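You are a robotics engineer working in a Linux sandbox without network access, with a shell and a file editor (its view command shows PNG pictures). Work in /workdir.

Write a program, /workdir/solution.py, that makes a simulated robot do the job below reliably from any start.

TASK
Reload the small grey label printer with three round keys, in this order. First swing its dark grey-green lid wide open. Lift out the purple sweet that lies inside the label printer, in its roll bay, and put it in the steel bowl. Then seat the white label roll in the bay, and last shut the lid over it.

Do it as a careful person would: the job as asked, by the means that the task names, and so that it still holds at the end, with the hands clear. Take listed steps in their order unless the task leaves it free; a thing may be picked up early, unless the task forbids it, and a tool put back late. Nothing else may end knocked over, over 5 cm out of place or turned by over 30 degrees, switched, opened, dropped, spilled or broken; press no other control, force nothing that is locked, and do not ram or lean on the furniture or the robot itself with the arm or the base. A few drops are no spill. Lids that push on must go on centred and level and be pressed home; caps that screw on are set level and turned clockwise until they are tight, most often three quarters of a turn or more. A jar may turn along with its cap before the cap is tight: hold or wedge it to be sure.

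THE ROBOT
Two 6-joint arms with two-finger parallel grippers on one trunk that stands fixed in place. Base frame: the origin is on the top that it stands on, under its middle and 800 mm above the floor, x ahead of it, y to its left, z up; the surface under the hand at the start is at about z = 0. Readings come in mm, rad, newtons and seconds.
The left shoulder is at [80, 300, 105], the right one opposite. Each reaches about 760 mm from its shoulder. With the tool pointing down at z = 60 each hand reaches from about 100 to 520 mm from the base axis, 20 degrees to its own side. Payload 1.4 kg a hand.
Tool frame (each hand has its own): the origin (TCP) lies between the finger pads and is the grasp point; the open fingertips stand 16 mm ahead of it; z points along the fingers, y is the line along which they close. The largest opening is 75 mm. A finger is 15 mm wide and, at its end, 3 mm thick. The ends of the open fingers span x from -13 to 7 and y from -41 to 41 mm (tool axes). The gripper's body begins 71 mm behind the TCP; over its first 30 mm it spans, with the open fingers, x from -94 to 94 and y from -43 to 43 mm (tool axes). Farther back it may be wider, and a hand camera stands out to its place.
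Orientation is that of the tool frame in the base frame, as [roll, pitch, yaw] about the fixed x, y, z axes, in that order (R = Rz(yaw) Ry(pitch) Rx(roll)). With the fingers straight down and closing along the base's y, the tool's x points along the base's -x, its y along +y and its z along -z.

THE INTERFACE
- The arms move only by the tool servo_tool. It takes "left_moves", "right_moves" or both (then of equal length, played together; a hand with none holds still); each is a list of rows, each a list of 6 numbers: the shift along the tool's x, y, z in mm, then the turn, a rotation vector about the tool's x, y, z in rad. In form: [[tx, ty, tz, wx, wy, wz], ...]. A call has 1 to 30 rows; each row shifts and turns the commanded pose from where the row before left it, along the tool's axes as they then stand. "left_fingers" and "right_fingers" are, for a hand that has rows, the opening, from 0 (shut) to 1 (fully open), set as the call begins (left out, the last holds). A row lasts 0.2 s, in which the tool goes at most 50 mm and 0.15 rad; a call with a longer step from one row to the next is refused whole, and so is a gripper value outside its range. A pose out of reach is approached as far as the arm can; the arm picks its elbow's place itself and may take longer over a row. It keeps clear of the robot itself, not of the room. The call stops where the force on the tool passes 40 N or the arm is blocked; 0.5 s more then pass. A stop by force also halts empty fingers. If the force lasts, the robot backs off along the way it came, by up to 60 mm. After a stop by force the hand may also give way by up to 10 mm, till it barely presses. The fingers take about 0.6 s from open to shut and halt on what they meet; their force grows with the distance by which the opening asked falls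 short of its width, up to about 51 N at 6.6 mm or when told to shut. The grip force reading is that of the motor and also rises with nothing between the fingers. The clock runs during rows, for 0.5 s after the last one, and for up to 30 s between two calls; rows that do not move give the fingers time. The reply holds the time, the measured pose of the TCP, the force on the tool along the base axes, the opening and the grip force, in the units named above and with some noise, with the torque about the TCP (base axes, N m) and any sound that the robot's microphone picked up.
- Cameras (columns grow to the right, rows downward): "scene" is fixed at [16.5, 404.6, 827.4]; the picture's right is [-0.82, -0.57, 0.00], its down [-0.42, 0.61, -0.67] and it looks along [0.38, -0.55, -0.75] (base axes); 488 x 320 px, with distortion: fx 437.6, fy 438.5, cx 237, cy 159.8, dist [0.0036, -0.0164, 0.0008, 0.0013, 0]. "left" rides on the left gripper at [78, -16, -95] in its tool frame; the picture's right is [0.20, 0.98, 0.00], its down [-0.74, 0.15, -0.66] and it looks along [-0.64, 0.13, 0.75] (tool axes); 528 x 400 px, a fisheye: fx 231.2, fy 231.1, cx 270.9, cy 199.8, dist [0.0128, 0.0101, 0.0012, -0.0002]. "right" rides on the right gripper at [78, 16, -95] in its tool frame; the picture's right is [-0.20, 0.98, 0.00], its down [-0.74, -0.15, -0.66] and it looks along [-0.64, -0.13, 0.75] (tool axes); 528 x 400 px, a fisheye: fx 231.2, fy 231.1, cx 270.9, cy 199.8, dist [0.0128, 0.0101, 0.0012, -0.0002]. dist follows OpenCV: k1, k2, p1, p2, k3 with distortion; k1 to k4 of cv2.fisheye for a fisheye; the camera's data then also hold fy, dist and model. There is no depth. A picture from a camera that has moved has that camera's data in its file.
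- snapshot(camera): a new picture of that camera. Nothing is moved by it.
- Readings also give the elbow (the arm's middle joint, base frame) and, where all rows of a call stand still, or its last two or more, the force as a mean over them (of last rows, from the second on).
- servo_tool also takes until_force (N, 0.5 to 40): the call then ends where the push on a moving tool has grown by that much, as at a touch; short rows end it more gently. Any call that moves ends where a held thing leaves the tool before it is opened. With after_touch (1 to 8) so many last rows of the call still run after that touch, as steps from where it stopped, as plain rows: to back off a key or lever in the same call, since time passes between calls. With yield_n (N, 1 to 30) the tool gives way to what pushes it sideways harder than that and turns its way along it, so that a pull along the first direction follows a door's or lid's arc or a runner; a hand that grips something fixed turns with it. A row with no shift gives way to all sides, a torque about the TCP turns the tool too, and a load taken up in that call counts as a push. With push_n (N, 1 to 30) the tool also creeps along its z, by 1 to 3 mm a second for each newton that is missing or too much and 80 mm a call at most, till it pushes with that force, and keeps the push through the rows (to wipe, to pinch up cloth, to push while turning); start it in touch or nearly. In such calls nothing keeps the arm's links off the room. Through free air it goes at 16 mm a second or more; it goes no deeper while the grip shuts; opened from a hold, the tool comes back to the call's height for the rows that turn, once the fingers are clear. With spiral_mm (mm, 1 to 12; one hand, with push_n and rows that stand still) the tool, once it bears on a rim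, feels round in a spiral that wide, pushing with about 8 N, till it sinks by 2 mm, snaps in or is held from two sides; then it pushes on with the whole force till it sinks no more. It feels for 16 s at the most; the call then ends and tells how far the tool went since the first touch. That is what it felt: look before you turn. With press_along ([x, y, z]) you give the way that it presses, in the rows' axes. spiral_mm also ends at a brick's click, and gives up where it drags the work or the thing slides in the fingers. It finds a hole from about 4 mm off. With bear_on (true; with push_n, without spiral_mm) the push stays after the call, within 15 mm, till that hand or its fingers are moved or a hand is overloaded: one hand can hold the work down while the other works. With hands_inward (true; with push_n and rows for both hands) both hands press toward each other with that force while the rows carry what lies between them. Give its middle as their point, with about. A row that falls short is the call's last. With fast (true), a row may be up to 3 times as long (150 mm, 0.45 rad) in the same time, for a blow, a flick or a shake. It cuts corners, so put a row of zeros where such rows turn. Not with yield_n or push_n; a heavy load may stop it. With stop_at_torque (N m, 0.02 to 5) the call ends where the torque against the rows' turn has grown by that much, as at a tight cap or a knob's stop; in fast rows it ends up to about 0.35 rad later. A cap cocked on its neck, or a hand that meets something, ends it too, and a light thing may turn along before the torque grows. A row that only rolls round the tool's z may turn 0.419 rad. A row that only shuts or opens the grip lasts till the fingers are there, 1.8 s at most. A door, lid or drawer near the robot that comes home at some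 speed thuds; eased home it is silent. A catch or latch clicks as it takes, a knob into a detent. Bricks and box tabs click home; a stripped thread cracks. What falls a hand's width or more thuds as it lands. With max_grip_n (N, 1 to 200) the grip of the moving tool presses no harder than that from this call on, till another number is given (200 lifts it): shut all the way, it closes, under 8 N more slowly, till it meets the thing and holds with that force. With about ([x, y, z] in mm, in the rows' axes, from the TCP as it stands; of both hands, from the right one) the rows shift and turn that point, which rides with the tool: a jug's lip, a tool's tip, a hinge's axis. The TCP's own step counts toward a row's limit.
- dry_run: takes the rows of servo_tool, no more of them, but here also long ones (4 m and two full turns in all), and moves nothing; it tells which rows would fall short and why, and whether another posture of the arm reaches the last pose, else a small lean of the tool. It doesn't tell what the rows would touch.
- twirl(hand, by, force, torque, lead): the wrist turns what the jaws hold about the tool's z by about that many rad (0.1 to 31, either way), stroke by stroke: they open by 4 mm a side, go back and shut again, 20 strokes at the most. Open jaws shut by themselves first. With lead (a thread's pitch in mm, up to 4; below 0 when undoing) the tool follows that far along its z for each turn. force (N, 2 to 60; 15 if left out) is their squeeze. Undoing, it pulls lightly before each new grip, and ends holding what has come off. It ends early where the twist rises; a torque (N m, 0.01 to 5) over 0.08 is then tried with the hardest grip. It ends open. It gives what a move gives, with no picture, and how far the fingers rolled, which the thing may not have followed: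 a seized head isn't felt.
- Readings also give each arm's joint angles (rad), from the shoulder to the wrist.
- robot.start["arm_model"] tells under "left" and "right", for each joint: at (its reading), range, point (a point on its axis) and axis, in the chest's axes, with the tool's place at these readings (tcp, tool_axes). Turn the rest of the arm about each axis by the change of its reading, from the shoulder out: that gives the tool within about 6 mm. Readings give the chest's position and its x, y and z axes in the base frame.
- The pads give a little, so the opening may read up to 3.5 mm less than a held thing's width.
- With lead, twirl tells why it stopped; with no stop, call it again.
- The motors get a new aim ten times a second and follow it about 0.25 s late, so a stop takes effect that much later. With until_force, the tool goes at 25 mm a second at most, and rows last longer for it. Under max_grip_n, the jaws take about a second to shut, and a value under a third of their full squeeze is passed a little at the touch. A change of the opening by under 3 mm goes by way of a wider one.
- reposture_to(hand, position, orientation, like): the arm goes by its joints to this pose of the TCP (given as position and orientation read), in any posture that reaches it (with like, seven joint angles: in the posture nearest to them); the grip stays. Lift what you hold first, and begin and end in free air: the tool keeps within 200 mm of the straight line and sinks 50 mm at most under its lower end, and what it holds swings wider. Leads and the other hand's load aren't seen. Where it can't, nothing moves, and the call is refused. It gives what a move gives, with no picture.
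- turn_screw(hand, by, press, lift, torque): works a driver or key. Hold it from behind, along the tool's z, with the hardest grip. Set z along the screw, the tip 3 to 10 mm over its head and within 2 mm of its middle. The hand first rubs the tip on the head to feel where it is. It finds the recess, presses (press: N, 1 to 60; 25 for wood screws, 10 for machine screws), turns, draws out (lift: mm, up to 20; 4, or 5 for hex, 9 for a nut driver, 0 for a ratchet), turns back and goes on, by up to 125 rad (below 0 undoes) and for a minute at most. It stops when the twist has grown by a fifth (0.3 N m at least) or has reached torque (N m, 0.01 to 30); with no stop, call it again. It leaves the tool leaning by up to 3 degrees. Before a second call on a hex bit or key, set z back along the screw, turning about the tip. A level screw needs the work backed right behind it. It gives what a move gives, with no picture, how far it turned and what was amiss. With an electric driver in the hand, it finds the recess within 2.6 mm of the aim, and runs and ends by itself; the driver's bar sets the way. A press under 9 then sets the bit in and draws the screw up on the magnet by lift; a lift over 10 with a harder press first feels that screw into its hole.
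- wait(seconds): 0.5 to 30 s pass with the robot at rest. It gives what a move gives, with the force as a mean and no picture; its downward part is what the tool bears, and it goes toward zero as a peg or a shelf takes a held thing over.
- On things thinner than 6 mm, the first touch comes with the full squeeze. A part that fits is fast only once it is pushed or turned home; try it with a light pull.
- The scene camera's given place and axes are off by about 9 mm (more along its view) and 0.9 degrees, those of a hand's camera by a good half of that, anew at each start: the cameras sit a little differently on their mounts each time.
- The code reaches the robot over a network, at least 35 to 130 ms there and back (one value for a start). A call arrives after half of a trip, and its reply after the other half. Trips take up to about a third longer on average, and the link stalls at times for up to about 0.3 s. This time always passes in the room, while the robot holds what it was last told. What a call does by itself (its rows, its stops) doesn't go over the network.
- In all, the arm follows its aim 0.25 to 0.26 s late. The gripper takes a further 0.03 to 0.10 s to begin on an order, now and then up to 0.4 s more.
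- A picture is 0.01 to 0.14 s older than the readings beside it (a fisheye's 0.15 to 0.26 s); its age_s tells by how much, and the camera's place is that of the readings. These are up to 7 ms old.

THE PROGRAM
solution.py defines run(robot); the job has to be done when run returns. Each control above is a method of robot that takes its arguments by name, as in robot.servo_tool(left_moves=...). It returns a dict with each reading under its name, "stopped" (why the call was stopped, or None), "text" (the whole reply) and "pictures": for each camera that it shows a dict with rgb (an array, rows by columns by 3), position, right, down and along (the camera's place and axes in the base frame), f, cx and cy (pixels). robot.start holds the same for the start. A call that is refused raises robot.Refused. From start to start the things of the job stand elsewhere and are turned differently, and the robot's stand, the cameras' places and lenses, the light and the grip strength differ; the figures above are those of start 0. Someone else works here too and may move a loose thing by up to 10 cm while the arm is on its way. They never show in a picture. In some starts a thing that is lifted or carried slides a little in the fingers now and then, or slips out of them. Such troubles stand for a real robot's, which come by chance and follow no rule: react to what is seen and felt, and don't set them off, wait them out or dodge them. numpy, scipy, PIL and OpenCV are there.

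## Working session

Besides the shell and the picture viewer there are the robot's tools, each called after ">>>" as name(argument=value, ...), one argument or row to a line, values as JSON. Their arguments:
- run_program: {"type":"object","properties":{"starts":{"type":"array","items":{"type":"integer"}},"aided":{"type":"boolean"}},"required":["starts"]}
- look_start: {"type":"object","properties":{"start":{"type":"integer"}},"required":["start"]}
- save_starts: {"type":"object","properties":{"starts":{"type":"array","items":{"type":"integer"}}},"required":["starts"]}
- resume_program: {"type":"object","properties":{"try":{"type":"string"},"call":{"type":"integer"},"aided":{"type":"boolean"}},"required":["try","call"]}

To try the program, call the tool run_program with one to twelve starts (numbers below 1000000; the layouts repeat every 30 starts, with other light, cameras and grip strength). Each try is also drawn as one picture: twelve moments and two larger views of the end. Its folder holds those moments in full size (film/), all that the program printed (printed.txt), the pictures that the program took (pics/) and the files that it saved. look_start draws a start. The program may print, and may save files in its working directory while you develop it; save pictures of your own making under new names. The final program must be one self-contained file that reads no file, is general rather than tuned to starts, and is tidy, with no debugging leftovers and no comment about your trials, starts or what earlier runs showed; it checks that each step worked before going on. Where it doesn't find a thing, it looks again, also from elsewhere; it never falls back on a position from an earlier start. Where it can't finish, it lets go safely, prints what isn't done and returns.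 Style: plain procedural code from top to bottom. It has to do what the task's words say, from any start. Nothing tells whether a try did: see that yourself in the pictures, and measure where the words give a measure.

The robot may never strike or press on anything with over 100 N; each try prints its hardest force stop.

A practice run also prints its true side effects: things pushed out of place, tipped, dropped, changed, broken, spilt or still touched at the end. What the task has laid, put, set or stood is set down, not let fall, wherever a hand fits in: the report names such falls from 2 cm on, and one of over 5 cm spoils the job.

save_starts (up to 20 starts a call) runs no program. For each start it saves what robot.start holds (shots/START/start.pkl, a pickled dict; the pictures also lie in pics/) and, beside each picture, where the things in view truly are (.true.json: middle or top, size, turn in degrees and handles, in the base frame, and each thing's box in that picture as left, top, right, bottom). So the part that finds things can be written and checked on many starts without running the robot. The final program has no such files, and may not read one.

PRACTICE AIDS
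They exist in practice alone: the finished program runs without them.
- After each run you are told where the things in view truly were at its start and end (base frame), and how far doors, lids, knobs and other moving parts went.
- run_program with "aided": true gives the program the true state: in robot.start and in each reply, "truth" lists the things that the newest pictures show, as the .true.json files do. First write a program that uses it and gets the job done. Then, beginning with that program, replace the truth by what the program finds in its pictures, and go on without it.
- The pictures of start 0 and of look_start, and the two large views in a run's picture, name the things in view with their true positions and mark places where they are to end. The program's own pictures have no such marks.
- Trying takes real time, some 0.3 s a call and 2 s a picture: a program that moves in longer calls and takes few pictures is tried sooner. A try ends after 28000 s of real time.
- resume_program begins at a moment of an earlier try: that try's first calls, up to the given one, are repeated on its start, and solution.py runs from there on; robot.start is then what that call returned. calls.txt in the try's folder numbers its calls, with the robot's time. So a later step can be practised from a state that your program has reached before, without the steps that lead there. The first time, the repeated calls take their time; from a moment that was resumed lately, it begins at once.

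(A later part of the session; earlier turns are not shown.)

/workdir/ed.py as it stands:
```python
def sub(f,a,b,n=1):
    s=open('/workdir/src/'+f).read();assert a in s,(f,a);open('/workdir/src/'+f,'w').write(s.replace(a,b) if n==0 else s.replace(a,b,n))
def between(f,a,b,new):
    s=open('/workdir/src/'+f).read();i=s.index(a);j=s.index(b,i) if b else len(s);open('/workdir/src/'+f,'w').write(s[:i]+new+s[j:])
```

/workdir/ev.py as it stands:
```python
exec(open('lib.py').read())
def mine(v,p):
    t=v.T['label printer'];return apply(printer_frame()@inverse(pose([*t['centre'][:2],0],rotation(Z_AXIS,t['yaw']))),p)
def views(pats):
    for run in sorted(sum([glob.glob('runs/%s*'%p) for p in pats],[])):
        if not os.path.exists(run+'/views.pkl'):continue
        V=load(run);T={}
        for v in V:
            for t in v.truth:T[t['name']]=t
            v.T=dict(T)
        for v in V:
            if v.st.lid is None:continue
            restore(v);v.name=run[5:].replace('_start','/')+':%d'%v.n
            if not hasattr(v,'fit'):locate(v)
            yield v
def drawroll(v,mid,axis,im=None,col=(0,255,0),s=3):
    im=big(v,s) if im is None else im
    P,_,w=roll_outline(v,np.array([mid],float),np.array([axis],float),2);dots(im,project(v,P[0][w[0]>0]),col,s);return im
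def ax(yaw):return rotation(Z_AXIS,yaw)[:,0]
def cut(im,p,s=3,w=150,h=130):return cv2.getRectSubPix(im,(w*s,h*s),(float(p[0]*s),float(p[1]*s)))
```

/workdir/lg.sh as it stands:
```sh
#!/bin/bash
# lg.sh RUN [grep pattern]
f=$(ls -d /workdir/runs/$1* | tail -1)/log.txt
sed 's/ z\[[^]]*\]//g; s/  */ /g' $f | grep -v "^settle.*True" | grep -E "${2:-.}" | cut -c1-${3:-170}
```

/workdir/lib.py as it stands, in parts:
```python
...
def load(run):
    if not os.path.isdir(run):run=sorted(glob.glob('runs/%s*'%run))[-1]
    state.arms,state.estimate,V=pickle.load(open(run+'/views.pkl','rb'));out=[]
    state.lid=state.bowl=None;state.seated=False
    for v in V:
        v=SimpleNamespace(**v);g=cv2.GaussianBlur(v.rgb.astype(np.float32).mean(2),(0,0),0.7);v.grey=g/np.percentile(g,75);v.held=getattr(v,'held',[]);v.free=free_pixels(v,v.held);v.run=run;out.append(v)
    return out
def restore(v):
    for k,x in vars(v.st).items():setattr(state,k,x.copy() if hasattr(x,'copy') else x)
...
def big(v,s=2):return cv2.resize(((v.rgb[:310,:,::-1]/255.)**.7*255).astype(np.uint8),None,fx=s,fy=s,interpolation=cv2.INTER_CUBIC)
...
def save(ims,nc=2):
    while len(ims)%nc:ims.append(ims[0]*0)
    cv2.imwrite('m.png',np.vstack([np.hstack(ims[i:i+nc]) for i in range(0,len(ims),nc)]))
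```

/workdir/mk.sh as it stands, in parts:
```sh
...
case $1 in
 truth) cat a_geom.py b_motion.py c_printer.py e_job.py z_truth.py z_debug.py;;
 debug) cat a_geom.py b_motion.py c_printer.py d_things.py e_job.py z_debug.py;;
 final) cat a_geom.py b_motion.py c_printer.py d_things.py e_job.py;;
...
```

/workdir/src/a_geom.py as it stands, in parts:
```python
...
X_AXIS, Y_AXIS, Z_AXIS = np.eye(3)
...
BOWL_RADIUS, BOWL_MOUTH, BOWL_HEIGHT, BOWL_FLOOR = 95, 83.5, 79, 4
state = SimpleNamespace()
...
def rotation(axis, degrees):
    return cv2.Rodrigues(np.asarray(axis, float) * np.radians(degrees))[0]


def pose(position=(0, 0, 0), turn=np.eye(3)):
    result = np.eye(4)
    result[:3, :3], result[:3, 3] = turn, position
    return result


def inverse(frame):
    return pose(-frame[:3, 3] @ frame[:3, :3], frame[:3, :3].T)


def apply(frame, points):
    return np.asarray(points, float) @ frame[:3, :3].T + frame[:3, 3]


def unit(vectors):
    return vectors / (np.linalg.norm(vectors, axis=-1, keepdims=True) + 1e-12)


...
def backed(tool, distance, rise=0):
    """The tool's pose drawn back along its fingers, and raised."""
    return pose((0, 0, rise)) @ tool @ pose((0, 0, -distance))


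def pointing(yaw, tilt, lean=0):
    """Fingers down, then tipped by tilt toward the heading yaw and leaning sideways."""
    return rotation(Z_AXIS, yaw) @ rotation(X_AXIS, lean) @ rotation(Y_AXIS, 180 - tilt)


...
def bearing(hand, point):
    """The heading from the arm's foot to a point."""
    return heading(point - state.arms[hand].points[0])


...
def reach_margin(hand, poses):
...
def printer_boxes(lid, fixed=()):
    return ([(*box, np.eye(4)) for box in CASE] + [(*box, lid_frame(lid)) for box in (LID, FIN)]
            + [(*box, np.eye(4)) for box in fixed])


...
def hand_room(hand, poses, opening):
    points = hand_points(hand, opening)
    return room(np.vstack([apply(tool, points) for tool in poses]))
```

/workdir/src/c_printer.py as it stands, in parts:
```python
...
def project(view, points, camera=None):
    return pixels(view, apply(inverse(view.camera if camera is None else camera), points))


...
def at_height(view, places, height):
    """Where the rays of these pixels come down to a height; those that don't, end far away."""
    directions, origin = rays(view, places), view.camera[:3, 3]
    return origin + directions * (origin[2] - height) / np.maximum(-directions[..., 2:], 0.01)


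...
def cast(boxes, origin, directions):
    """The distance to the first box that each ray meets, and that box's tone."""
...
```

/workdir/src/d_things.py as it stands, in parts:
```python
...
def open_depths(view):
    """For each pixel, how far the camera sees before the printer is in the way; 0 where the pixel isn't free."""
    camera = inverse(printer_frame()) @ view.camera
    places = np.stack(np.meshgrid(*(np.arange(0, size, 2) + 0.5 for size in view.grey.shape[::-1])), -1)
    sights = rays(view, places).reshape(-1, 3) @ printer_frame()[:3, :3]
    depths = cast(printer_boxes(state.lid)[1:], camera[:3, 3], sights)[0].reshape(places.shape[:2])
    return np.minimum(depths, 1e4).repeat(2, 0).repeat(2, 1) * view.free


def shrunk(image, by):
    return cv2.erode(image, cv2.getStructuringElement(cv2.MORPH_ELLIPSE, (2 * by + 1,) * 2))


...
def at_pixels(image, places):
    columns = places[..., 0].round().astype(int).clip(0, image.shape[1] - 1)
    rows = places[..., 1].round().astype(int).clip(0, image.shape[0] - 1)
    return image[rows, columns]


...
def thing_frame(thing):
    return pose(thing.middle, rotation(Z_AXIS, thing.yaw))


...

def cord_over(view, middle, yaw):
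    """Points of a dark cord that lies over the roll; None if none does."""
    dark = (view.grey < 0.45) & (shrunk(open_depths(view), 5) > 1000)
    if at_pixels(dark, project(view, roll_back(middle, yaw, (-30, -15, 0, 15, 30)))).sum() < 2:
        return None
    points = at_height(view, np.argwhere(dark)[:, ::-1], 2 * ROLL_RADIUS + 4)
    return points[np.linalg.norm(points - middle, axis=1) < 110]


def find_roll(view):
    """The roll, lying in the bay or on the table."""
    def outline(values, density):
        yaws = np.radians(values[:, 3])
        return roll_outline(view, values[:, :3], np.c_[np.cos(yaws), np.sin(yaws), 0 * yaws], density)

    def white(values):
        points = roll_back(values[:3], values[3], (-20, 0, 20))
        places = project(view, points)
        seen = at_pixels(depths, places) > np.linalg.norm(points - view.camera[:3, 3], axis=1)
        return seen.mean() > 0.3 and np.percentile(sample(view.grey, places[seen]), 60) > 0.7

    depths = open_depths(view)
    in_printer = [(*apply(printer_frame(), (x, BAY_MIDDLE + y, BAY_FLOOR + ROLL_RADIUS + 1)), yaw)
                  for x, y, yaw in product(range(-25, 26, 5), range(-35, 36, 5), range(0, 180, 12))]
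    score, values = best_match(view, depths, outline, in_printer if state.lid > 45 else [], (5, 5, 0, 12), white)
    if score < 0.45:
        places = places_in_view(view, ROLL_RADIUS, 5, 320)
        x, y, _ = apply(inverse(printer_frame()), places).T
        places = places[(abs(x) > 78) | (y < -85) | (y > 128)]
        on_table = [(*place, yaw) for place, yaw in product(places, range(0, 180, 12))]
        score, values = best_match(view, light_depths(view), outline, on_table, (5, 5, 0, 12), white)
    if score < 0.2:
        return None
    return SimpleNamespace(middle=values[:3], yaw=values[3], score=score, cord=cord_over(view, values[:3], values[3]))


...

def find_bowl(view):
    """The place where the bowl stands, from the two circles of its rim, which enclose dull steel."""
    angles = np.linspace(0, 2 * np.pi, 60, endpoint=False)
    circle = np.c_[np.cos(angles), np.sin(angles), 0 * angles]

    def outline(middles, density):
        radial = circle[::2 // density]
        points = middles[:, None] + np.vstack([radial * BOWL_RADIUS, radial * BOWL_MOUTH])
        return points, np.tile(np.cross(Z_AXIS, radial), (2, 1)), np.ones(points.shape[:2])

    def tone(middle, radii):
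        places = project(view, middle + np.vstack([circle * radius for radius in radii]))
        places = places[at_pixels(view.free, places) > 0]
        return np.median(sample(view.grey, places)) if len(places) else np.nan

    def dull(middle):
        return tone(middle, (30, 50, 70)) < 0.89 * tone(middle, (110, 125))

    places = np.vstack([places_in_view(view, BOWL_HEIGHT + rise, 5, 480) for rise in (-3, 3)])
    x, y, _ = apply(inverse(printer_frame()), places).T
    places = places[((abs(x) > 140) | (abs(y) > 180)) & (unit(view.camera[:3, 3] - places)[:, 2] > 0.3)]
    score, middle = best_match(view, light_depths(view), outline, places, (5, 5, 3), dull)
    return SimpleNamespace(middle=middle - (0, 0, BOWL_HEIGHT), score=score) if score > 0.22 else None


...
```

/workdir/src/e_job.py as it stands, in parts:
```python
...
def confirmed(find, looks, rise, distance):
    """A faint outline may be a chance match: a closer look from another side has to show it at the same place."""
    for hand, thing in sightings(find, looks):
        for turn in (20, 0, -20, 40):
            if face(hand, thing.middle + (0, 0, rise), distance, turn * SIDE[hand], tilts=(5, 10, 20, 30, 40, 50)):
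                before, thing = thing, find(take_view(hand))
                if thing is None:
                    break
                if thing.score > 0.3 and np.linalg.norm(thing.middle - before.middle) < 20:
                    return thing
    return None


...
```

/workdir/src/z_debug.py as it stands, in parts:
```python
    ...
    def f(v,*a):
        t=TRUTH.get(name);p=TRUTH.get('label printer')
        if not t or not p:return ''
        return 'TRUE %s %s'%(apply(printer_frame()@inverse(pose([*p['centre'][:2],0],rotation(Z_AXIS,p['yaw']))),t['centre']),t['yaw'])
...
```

View /workdir/m.png

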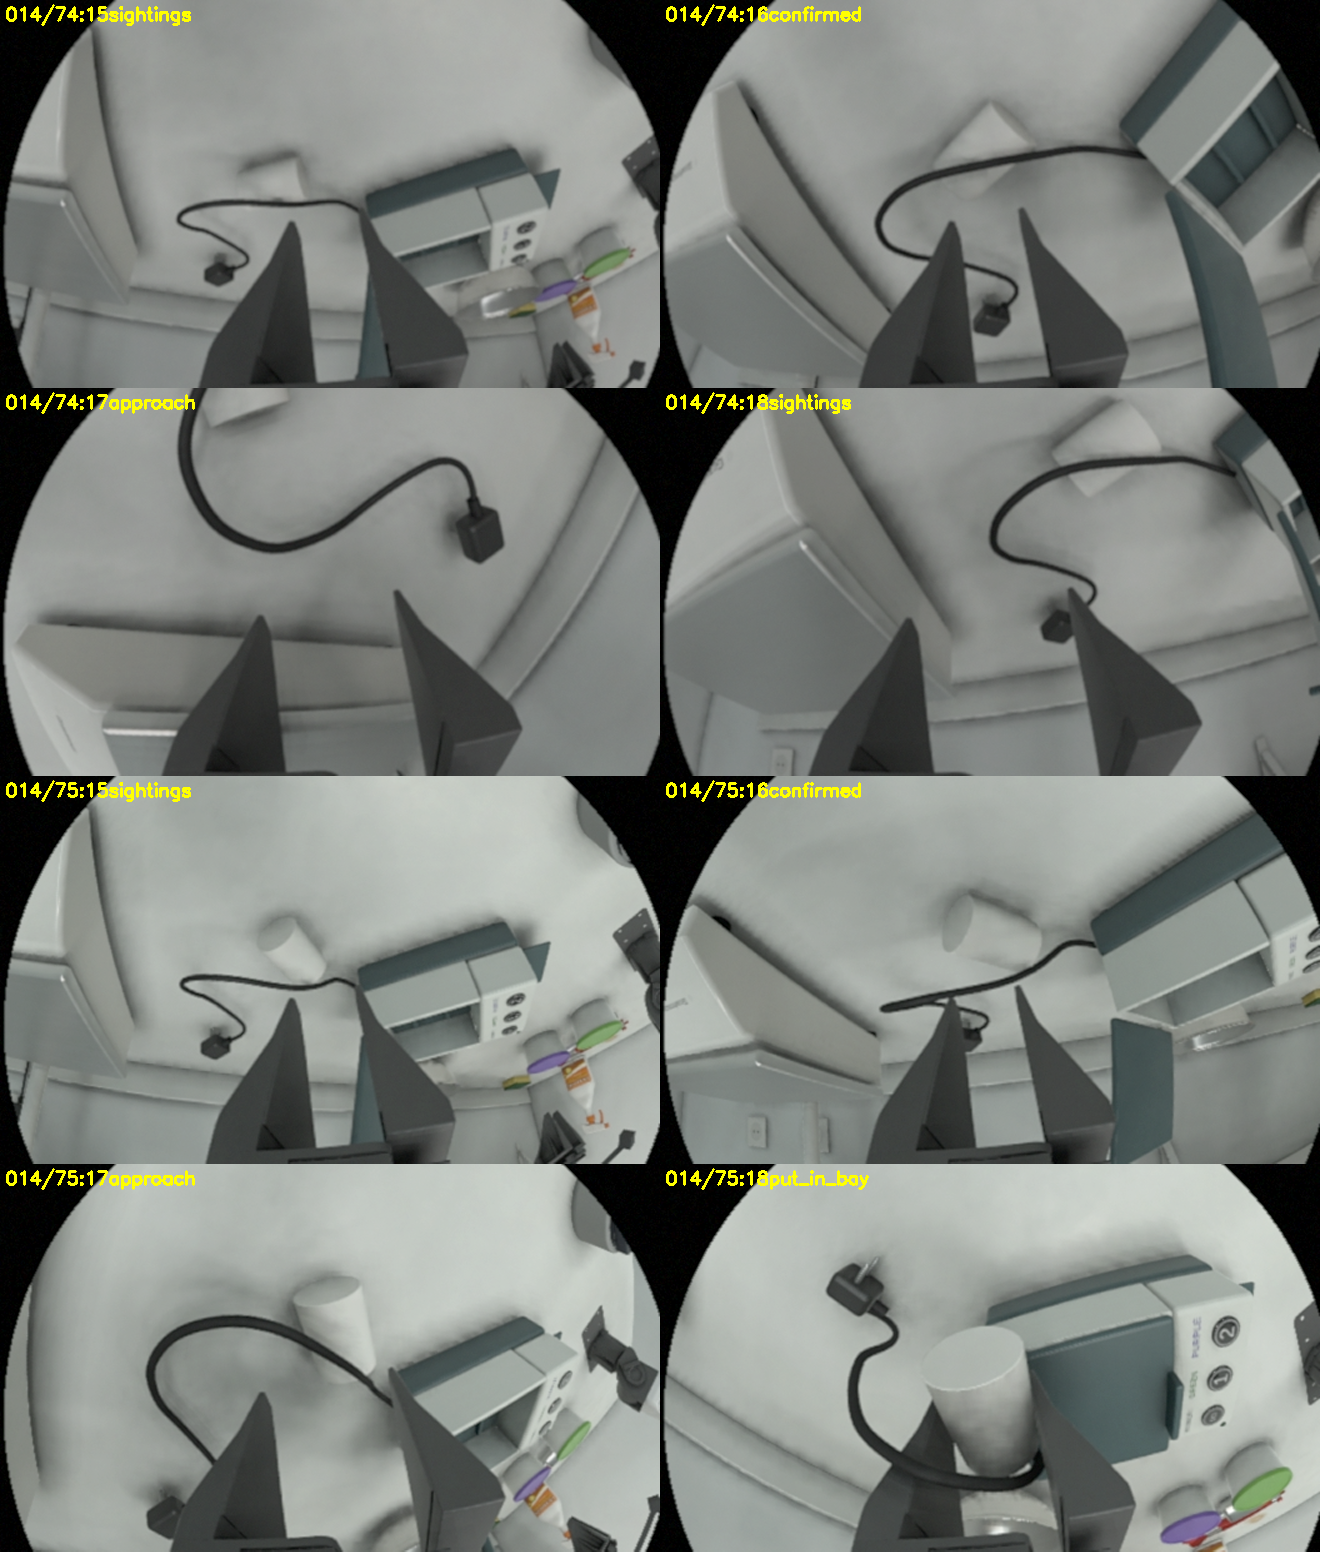

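```bash
cd /workdir && cat > t2.py <<'E'
exec(open('ev.py').read())
cnt={}
for v in views(sys.argv[1:]):
    if 'seat_roll' in v.by and not v.load and 'label roll' in v.T:
        t=v.T['label roll'];m=mine(v,t['centre'])
        if m[2]>30 or not at_pixels(v.free,project(v,m)):continue
        cnt[v.run]=cnt.get(v.run,0)+1
        if cnt[v.run]>6:continue
        dark=(v.grey<0.45)&(shrunk(open_depths(v),5)>1000)
        P=apply(inverse(pose(m,rotation(Z_AXIS,t['yaw']))),at_height(v,np.argwhere(dark)[:,::-1],46.6))
        d=np.hypot(np.maximum(abs(P[:,0])-30,0),P[:,1]);sight=unit(v.camera[:3,3]-m)
        print(v.name,v.by[-1],m[:2],t['yaw'],'d %.0f'%(np.sort(d)[5] if len(d)>5 else 999),'offvert %.0f'%np.degrees(np.arccos(sight[2])),flush=True)
E
export OMP_NUM_THREADS=1; python3 t2.py 010 011 012 014; for s in 78 89; do ./lg.sh 014_start$s "" 150 | sed -n '/find_roll/,/free_roll/p' | grep -v "^ view" | tail -9; done;  ./lg.sh 014_start78 "" 170 | sed -n '/pick_up/,/find_sweet/p' | head -12
```

```text
010/0:14 search [ 245.2 -180.6] 84.0 d 18 offvert 38
010/0:15 pick_up [ 245.2 -180.6] 84.0 d 15 offvert 39
011/11:14 search [ 136.2 -191.2] -64.0 d 108 offvert 18
011/11:15 pick_up [ 136.2 -191.2] -64.0 d 9 offvert 30
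011/11:16 search [ 136.2 -191.2] -64.0 d 49 offvert 30
011/11:17 pick_up [ 136.2 -191.2] -64.0 d 9 offvert 30
011/20:16 search [ 227.8 -321. ] 102.0 d 8 offvert 36
011/20:17 pick_up [ 227.8 -321. ] 102.0 d 20 offvert 61
011/6:14 search [ 225.9 -108.8] 142.0 d 24 offvert 44
011/6:15 pick_up [ 225.9 -108.8] 142.0 d 11 offvert 63
012/34:15 search [ 79.8 -96.6] 11.0 d 43 offvert 37
012/34:16 pick_up [ 79.8 -96.6] 11.0 d 68 offvert 37
012/38:15 search [  54.  -111.6] -21.0 d 17 offvert 30
012/38:16 pick_up [  54.  -111.6] -21.0 d 8 offvert 34
012/38:17 search [  54.  -111.6] -21.0 d 9 offvert 40
012/38:18 pick_up [  54.  -111.6] -21.0 d 11 offvert 39
012/38:19 search [  71.  -116.7] -23.0 d 21 offvert 40
012/38:20 pick_up [  71.  -116.7] -23.0 d 9 offvert 34
012/44:14 search [ 311.5 -208.7] -54.0 d 0 offvert 47
012/44:15 pick_up [ 311.5 -208.7] -54.0 d 0 offvert 60
012/49:14 search [ 214.3 -353.4] 46.0 d 21 offvert 37
012/49:15 pick_up [ 214.3 -353.4] 46.0 d 19 offvert 33
012/53:14 search [ 272.7 -300.5] 142.0 d 11 offvert 42
012/53:15 pick_up [ 272.7 -300.5] 142.0 d 19 offvert 61
012/59:15 search [ 309.1 -120.8] 164.0 d 1 offvert 55
012/59:16 pick_up [ 309.1 -120.8] 164.0 d 0 offvert 60
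014/74:15 sightings [ 309.1 -207.7] -54.0 d 0 offvert 47
014/74:16 confirmed [ 309.1 -207.7] -54.0 d 0 offvert 25
014/74:18 sightings [ 309.1 -207.7] -54.0 d 0 offvert 32
014/74:19 confirmed [ 309.1 -207.7] -54.0 d 0 offvert 26
014/74:21 sightings [ 309.1 -207.7] -54.0 d 0 offvert 34
014/74:22 confirmed [ 309.1 -207.7] -54.0 d 0 offvert 26
014/75:15 sightings [ 294.4 -188.2] 49.0 d 1 offvert 46
014/75:16 confirmed [ 294.4 -188.2] 49.0 d 5 offvert 52
014/75:17 approach [ 294.4 -188.2] 49.0 d 0 offvert 32
014/78:15 sightings [ 317.4 -185. ] 40.0 d 1 offvert 50
014/78:16 confirmed [ 317.4 -185. ] 40.0 d 0 offvert 30
014/78:17 approach [ 317.4 -185. ] 40.0 d 0 offvert 23
014/78:18 sightings [ 361.4 -171.1] 43.0 d 25 offvert 40
014/78:19 confirmed [ 361.4 -171.1] 43.0 d 24 offvert 29
014/78:20 approach [ 361.4 -171.1] 43.0 d 33 offvert 31
014/89:15 sightings [ 305.1 -121.5] 164.0 d 12 offvert 50
014/89:16 confirmed [ 305.1 -121.5] 164.0 d 0 offvert 52
014/89:17 approach [ 305.1 -121.5] 164.0 d 0 offvert 2
014/89:18 sightings [353.4 -95. ] 164.0 d 17 offvert 51
014/89:19 confirmed [353.4 -95. ] 164.0 d 28 offvert 72
014/89:20 approach [353.4 -95. ] 164.0 d 11 offvert 24
slide right [24 P[267.6 58.9 111.4]] -> True t259.6 e[ 0.6 1.6 2.9 1. -0. 0.4] F[-4. -4. 4.] w5.6/29 
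set_fingers right 30 -> True t260.8 e[ 0.1 1.1 1.7 0.5 -0. 0.4] F[-1. -2. -0.] w29.5/0 
slide right [2 P[232.3 16.3 123.7]] -> True t262.3 e[ 1. 2. -0.9 0.2 -0.2 0.3] F[2. 5. 0.] w29.5/0 
travel right P[254.8 21.3 196.1] -> True t266.9 e[ 0.7 0.4 0.3 0.2 -0.4 -0.2] F[-2. -3. -3.] w29.5/0 
see_printer -> True 0.98 n220 lid 0.1 (1.00 n80) [268.9 61.3 229.4] 
travel left P[330. 284.9 200. ] -> True t268.5 e[ 1. -1.8 0.2 -0.1 0.2 -0.1] F[-1. 0. 0.] w40.1/0 
travel right P[ 330. -285.1 200. ] -> True t271.9 e[ 2.3 0.6 -3.4 0.1 0.5 0.5] F[ 4. -0. 3.] w29.5/0 
[[ -0. 0.4 -0.3 -2.5 -1.2 -1.1 6.1 0.8 -10.6 -0.8 0.2 0. 0.8 1.8 0.9]
 [ 0.9 -0.1 -0.1 2.8 1.7 -4.2 5. 3.3 2.1 0.2 -0.2 -0.2 -0.8 -1.8 1.6]]
slide right [24 P[266.5 60. 112.6]] -> True t266.9 e[-1.1 -0.2 5.8 0.1 -0.4 0.5] F[ -9. -15. 14.] w5.7/29 
set_fingers right 30 -> True t268.9 e[-1.9 -1.2 6.7 -0.1 -0.2 0.7] F[-2. -3. 0.] w29.7/0 
slide right [2 P[230.2 18.5 123.1]] -> True t270.5 e[ 0.5 2.4 0.2 0.3 -0.1 0.4] F[ 1. 3. -1.] w29.7/0 
travel right P[252.8 21. 196.1] -> True t274.7 e[-1.7 -1.7 0.3 0.2 -0.1 -0.4] F[2. 3. 2.] w29.7/0 
see_printer -> True 0.97 n213 lid 0.2 (0.99 n74) [266.6 61.1 229.9] 
travel left P[330. 285. 200.] -> True t276.3 e[ 0.7 -0.6 -0.2 -0.1 -0.1 -0.2] F[-1. 0. -0.] w40.3/0 
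travel right P[ 330. -285. 200.] -> True t279.7 e[-0.9 -1. -0. 0. 0.1 0.1] F[ 0. 1. -0.] w29.7/0 
[[ 0.5 0.1 -0.2 -2.6 0.5 1.2 1.7 0.9 0.1 -0.6 0.2 0.1 -0.2 0.9 0.3]
 [ 0.1 0.5 0.1 -2. -1.3 1. 2.5 7.1 -4.5 0.7 -0.1 -0.3 0.2 -0.9 -2.6]]
pick_up -> P[ 2. 0. 12.3] 
travel left P[508.2 272.2 119.7] [2 P[517.2 265.7 20.7]] 25 -> True t111.4 e[-3. 0.4 -0. 0.3 0.1 0.5] F[-5. -0. -1.] w23.2/15 
go_to_best -> [2 P[524.2 265.2 23.7]] 
 view 13 left ['run', 'move_sweet', 'put_in_bowl'] t 111.4 lid true 102.8
find_bowl -> middle=[528.1 263.8 -0.7] score=0.5 s0.47 TRUE [528. 261.3 40. ] -105.0 (2.0s)
slide left [2 P[525. 265.8 38.1]] -> True t115.5 e[-0.1 1.2 0.6 0.2 0. -0.1] F[0. 1. 2.] w23.2/15 
slide left [1 P[525. 265.8 23.1]] 5 -> True t116.7 e[-1.2 0.6 0.3 0.2 0.1 -0.1] F[-0. 1. 2.] w23.2/15 
set_fingers left 40 -> True t117.8 e[-0.5 -0.1 1.2 -0. -0.2 -0.1] F[1. 1. 3.] w40.1/0 
slide left [2 P[509.1 272.8 119.1]] -> True t119.8 e[ 0.8 -1.3 -1.3 0.1 0.2 0.1] F[-0. -1. -1.] w40.1/0 
 view 14 left ['run', 'run', 'move_sweet'] t 119.8 lid true 102.8
find_sweet -> middle=[528.1 272.1 10. ] yaw=171.0 TRUE [528. 268.3 10. ] -98.0 
pick_up -> P[0.2 0. 4.3] 
```

```bash
cd /workdir && cat > t.py <<'E'
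exec(open('ev.py').read())
want='010/0:15 011/11:15 011/20:16 011/6:15 012/38:16 012/53:14 012/53:15 012/49:15 014/75:16 014/89:15 014/89:16 014/89:17 014/89:18 014/89:20 014/78:17 014/78:20'.split()
ims=[]
for v in views(['010','011','012','014']):
    if v.name in want:
        im=big(v,2);m=mine(v,v.T['label roll']['centre']);dark=(v.grey<0.45)&(shrunk(open_depths(v),5)>1000)
        im[cv2.resize(dark[:310].astype(np.uint8),im.shape[1::-1])>0,2]=200
        im=cut(im,project(v,m),2,170,140);cv2.putText(im,v.name,(5,20),0,.6,(0,255,255),2);ims.append(im)
save(ims,4)
E
python3 t.py
```

```text
(no output)
```

View /workdir/m.png

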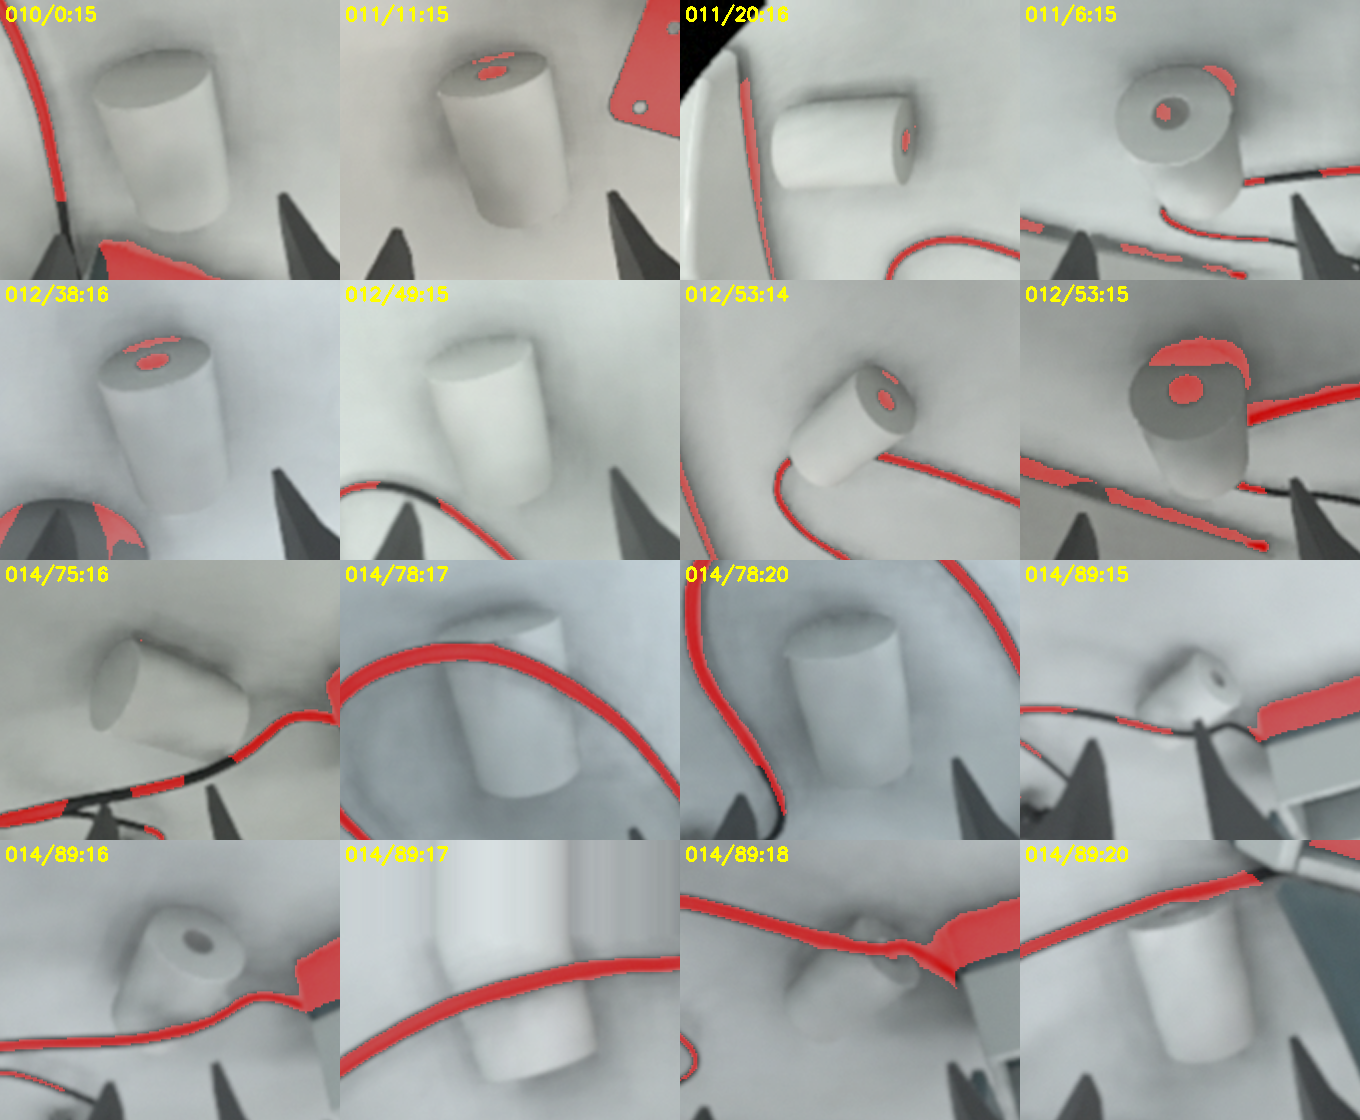

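```bash
cd /workdir && python3 - <<'E'
import json
for s in range(30):
    T={t['name']:t for t in json.load(open(f'shots/{s}/pics/000_scene.true.json'))['things']}
    c=T['label printer cord'];r=T['label roll']
    if c['top_z']>29 or s==0:print(s,r['centre'],r['yaw'],c['corners'],c['top_z'])
E
cat > t.py <<'E'
exec(open('ev.py').read())
for run in ('014_start74','014_start75','014_start78','014_start89'):
    V=[v for v in views([run]) if 'seat_roll' in v.by and not v.load]
    V=V[:4] if '74' in run else V[:3]
    m=mine(V[-1],V[0].T['label roll']['centre'])
    G=np.stack(np.meshgrid(np.arange(-60,80,2.),np.arange(-110,110,10.),np.arange(0,100,2.),indexing='ij'),-1)+m*(1,1,0)
    c=0;n=0
    for v in V:
        dt=cv2.distanceTransform(np.uint8(v.grey>0.4),cv2.DIST_L2,3);p=project(v,G);f=at_pixels(v.free,p)>0
        c=c+np.where(f,at_pixels(dt,p),2)
    print(run,m)
    out=[]
    for j in range(G.shape[1]):
        cc=cv2.GaussianBlur(c[:,j].astype(np.float32),(0,0),1.5);i,k=np.unravel_index(cc.argmin(),cc.shape);out.append('%d,%d,%d'%tuple(G[i,j,k]))
    print(' '.join(out))
E
python3 t.py
```

```text
0 [245.0, -178.0, 21.0] 84.0 [[494.0, -228.0, 28.0], [335.0, -85.0, 20.0], [295.0, -251.0, 3.0], [352.0, -297.0, 5.0]] 28.0
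14 [311.0, -209.0, 21.0] -54.0 [[494.0, -229.0, 29.0], [335.0, -85.0, 20.0], [302.0, -243.0, 59.0], [354.0, -296.0, 53.0]] 62.0
15 [296.0, -187.0, 21.0] 49.0 [[493.0, -228.0, 27.0], [335.0, -85.0, 20.0], [299.0, -239.0, 64.0], [349.0, -290.0, 45.0]] 64.0
18 [317.0, -184.0, 21.0] 40.0 [[494.0, -179.0, 29.0], [335.0, -35.0, 20.0], [296.0, -195.0, 46.0], [351.0, -244.0, 49.0]] 54.0
29 [309.0, -120.0, 21.0] 164.0 [[493.0, -178.0, 27.0], [335.0, -35.0, 20.0], [296.0, -191.0, 59.0], [347.0, -240.0, 39.0]] 59.0
014_start74 [ 309.1 -207.7   22. ]
387,-317,14 383,-307,24 357,-297,50 327,-287,62 315,-277,64 309,-267,62 305,-257,62 303,-247,60 303,-237,58 303,-227,58 305,-217,54 307,-207,50 305,-197,52 311,-187,42 311,-177,40 317,-167,30 319,-157,26 321,-147,22 325,-137,16 329,-127,10 301,-117,40 295,-107,28
014_start75 [ 294.4 -188.2   21. ]
360,-298,34 334,-288,50 312,-278,60 302,-268,66 296,-258,68 294,-248,68 288,-238,72 294,-228,68 372,-218,72 298,-208,64 298,-198,64 300,-188,60 302,-178,60 306,-168,52 310,-158,44 314,-148,36 234,-138,82 248,-128,70 262,-118,56 268,-108,46 276,-98,34 268,-88,32
014_start78 [ 317.  -183.8   21. ]
348,-293,60 322,-283,74 302,-273,88 394,-263,0 394,-253,0 342,-243,50 316,-233,54 306,-223,52 300,-213,50 296,-203,46 294,-193,46 296,-183,40 296,-173,38 298,-163,34 300,-153,30 302,-143,26 306,-133,22 310,-123,18 314,-113,14 272,-103,90 286,-93,76 284,-83,58
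014_start89 [ 304.  -120.5   22. ]
319,-230,50 307,-220,54 299,-210,58 297,-200,60 295,-190,60 295,-180,60 297,-170,58 297,-160,58 299,-150,56 301,-140,54 303,-130,52 307,-120,48 243,-110,78 313,-100,36 243,-90,74 247,-80,64 269,-70,48 287,-60,34 329,-50,16 333,-40,2 337,-30,4 341,-20,0
```

```bash
cd /workdir && cat > t.py <<'E'
exec(open('ed.py').read())
sub('d_things.py',"cast(printer_boxes(state.lid)[1:], camera","cast(printer_boxes(state.lid), camera")
between('d_things.py','def cord_over','def find_roll','')
sub('d_things.py','''    if score < 0.2:
        return None
    return SimpleNamespace(middle=values[:3], yaw=values[3], score=score, cord=cord_over(view, values[:3], values[3]))
''','''    return SimpleNamespace(middle=values[:3], yaw=values[3], score=score, views=[view]) if score > 0.2 else None
''')
sub('d_things.py','SimpleNamespace(middle=middle - (0, 0, BOWL_HEIGHT), score=score) if score > 0.22','SimpleNamespace(middle=middle - (0, 0, BOWL_HEIGHT), score=score, views=[view]) if score > 0.22')
sub('d_things.py','def find_bowl','''def cord_near(roll):
    """Places in the air round the roll where the printer's cord may run: black in every picture that shows them."""
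    span = range(-75, 76, 3)
    points = apply(thing_frame(roll), list(product(span, span, range(12, 52, 3))))
    black, light = [], []
    for view in roll.views:
        places, shown = project(view, points), shrunk(open_depths(view), 4) > 1000
        count, patches, sizes, _ = cv2.connectedComponentsWithStats(np.uint8((view.grey < 0.35) & shown))
        long = (sizes[:, 2:4].max(1) > 25) & (np.arange(count) > 0)
        black.append(at_pixels(shrunk(np.uint8(~long[patches]), 3), places) == 0)
        light.append(at_pixels(shrunk(np.uint8(shown & (view.grey > 0.35)), 3), places) > 0)
    return points[np.any(black, 0) & ~np.any(light, 0)]


def find_bowl''')
sub('e_job.py','''                if thing.score > 0.3 and np.linalg.norm(thing.middle - before.middle) < 20:
                    return thing''','''                if thing.score > 0.3 and np.linalg.norm(thing.middle - before.middle) < 20:
                    thing.views += before.views
                    return thing''')
E
python3 t.py; cat > t2.py <<'E'
exec(open('ev.py').read())
ims=[]
for run in sorted(glob.glob('runs/01[0124]_*')):
    V=[v for v in views([run[5:]]) if v.run==run and 'seat_roll' in v.by and not v.load and 'label roll' in v.T]
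    V=[v for v in V if mine(v,v.T['label roll']['centre'])[2]<30 and at_pixels(v.free,project(v,mine(v,v.T['label roll']['centre'])))]
    for i in ([0,3] if run[-2:] in('78','89') else [0]):
        W=V[i:i+2]
        if len(W)<2:continue
        restore(W[1]);t=W[1].T['label roll'];r=SimpleNamespace(middle=mine(W[1],t['centre']),yaw=t['yaw'],views=W)
        P=cord_near(r);L=apply(inverse(thing_frame(r)),P);n=((abs(L[:,0])<38)&(abs(L[:,1])<42)).sum()
        im=np.full((260,260,3),255,np.uint8);f=lambda p:(int(130-(p[1]-r.middle[1])*1.2),int(130-(p[0]-r.middle[0])*1.2))
        for p in P[np.argsort(P[:,2])]:cv2.circle(im,f(p),2,(int(255-(p[2]-30)*6),0,int((p[2]-30)*6)),-1)
        for a,b,c in((30,21,(0,160,0)),(38,42,(180,180,180))):cv2.polylines(im,[np.array([f(p) for p in apply(thing_frame(r),[(a,b,0),(a,-b,0),(-a,-b,0),(-a,b,0)])])],True,c,1)
        cv2.putText(im,'%s n=%d'%(W[0].name,n),(5,15),0,.5,(0,0,0),1);cv2.rectangle(im,(0,0),(259,259),(0,0,0));ims.append(im)
save(ims,5)
E
python3 t2.py
```

```text
(no output)
```

View /workdir/m.png

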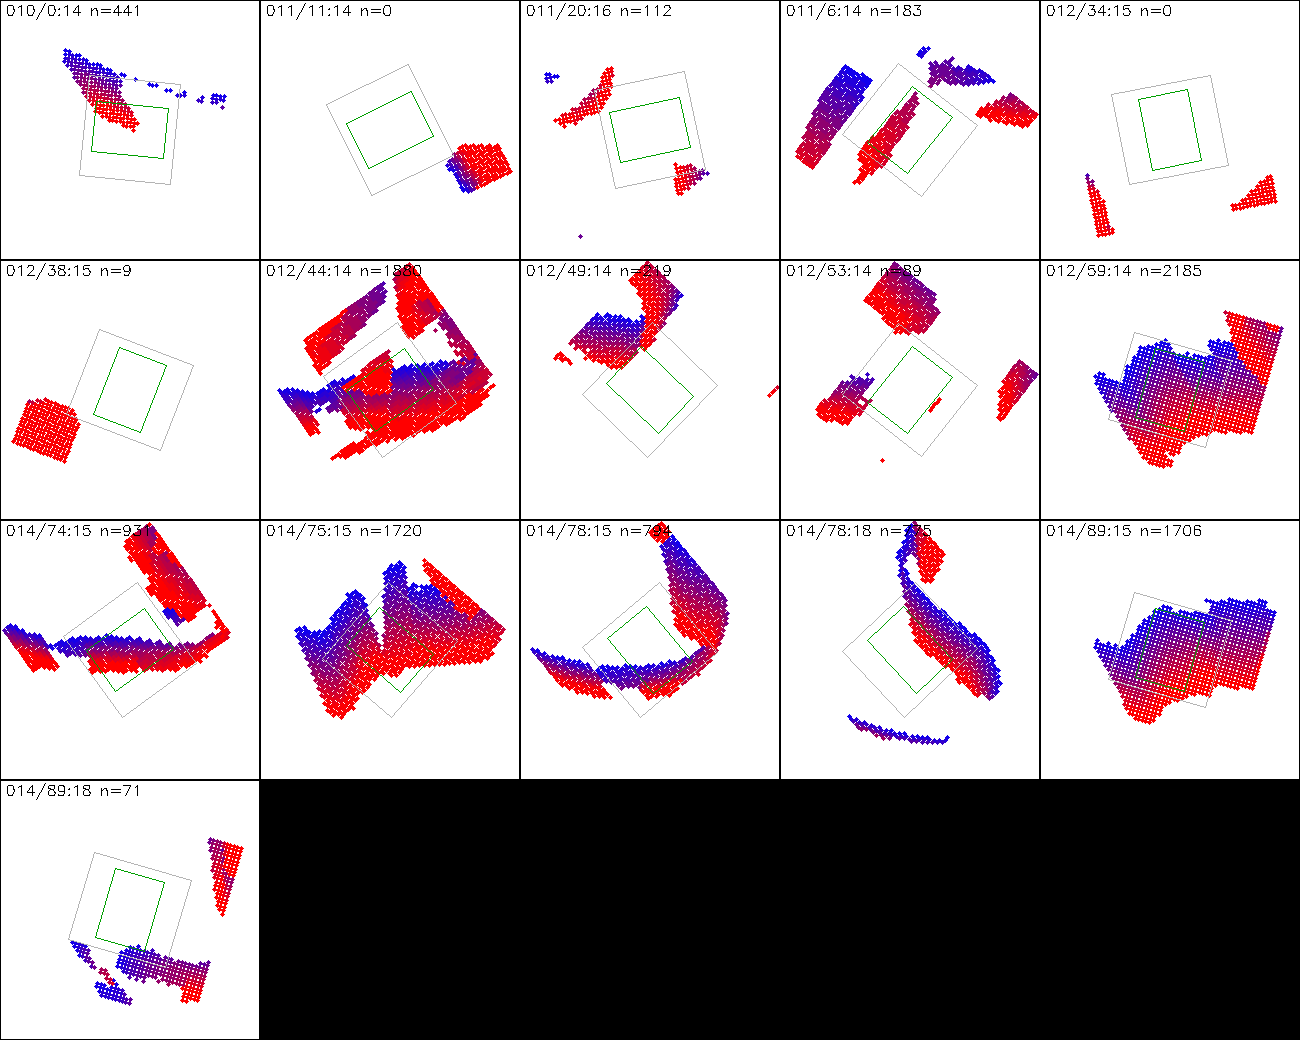

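```bash
cd /workdir && cat > t.py <<'E'
exec(open('ev.py').read())
v=[v for v in views(['014_start75']) if v.n==15][0]
restore(v);state.lid=None;state.bowl=None;state.estimate[:30]=0
h='right';foot=state.arms[h].points[0]
print(state.arms[h].limits)
for z in (60,80,100,120,140,160):
    row=[]
    for r in (140,180,220,260,300,340,380,420):
        ok=[t for t in range(-30,60,2) if reach_margin(h,[pose((foot[0]+r,foot[1],z),pointing(0,t))])>0.05]
        row.append(min(ok) if ok else None)
    print(z,row)
restore(v)
for t in (0,5,10,20,30):
  for d in (70,100,130):
    p=np.array([296.5,-190.6,21.3]);g=backed(pose(p,pointing(bearing(h,p)-20,t)),d);print(t,d,'%.2f %.0f'%(reach_margin(h,[g]),hand_room(h,[g],30)),end=' | ')
  print()
print(state.estimate[15:30])
E
python3 t.py
```

```text
[[-2.6  3. ]
 [-1.5  2.1]
 [ 0.   3.1]
 [-1.5  1.5]
 [ 0.   3.1]
 [-2.1  2.1]]
60 [-30, -30, -30, -24, -18, -14, -8, -2]
80 [-30, -28, -24, -20, -14, -10, -4, 0]
100 [-24, -22, -18, -14, -10, -6, -2, 4]
120 [-14, -14, -12, -10, -6, -2, 4, 14]
140 [-4, -8, -6, -6, -2, 0, 10, 18]
160 [4, 0, -2, 0, 2, 4, 10, 24]
0 70 0.29 19 | 0 100 0.18 17 | 0 130 0.06 18 | 
5 70 0.38 19 | 5 100 0.26 17 | 5 130 0.14 20 | 
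10 70 0.47 18 | 10 100 0.35 17 | 10 130 0.23 24 | 
20 70 0.63 18 | 20 100 0.50 18 | 20 130 0.38 37 | 
30 70 0.69 29 | 30 100 0.64 41 | 30 130 0.51 62 | 
[ 1.1  0.6 -0.5 -3.3  2.7  2.2  4.   5.8 -3.9 -0.4 -0.2 -0.3 -0.5 -1.3  0.6]
```

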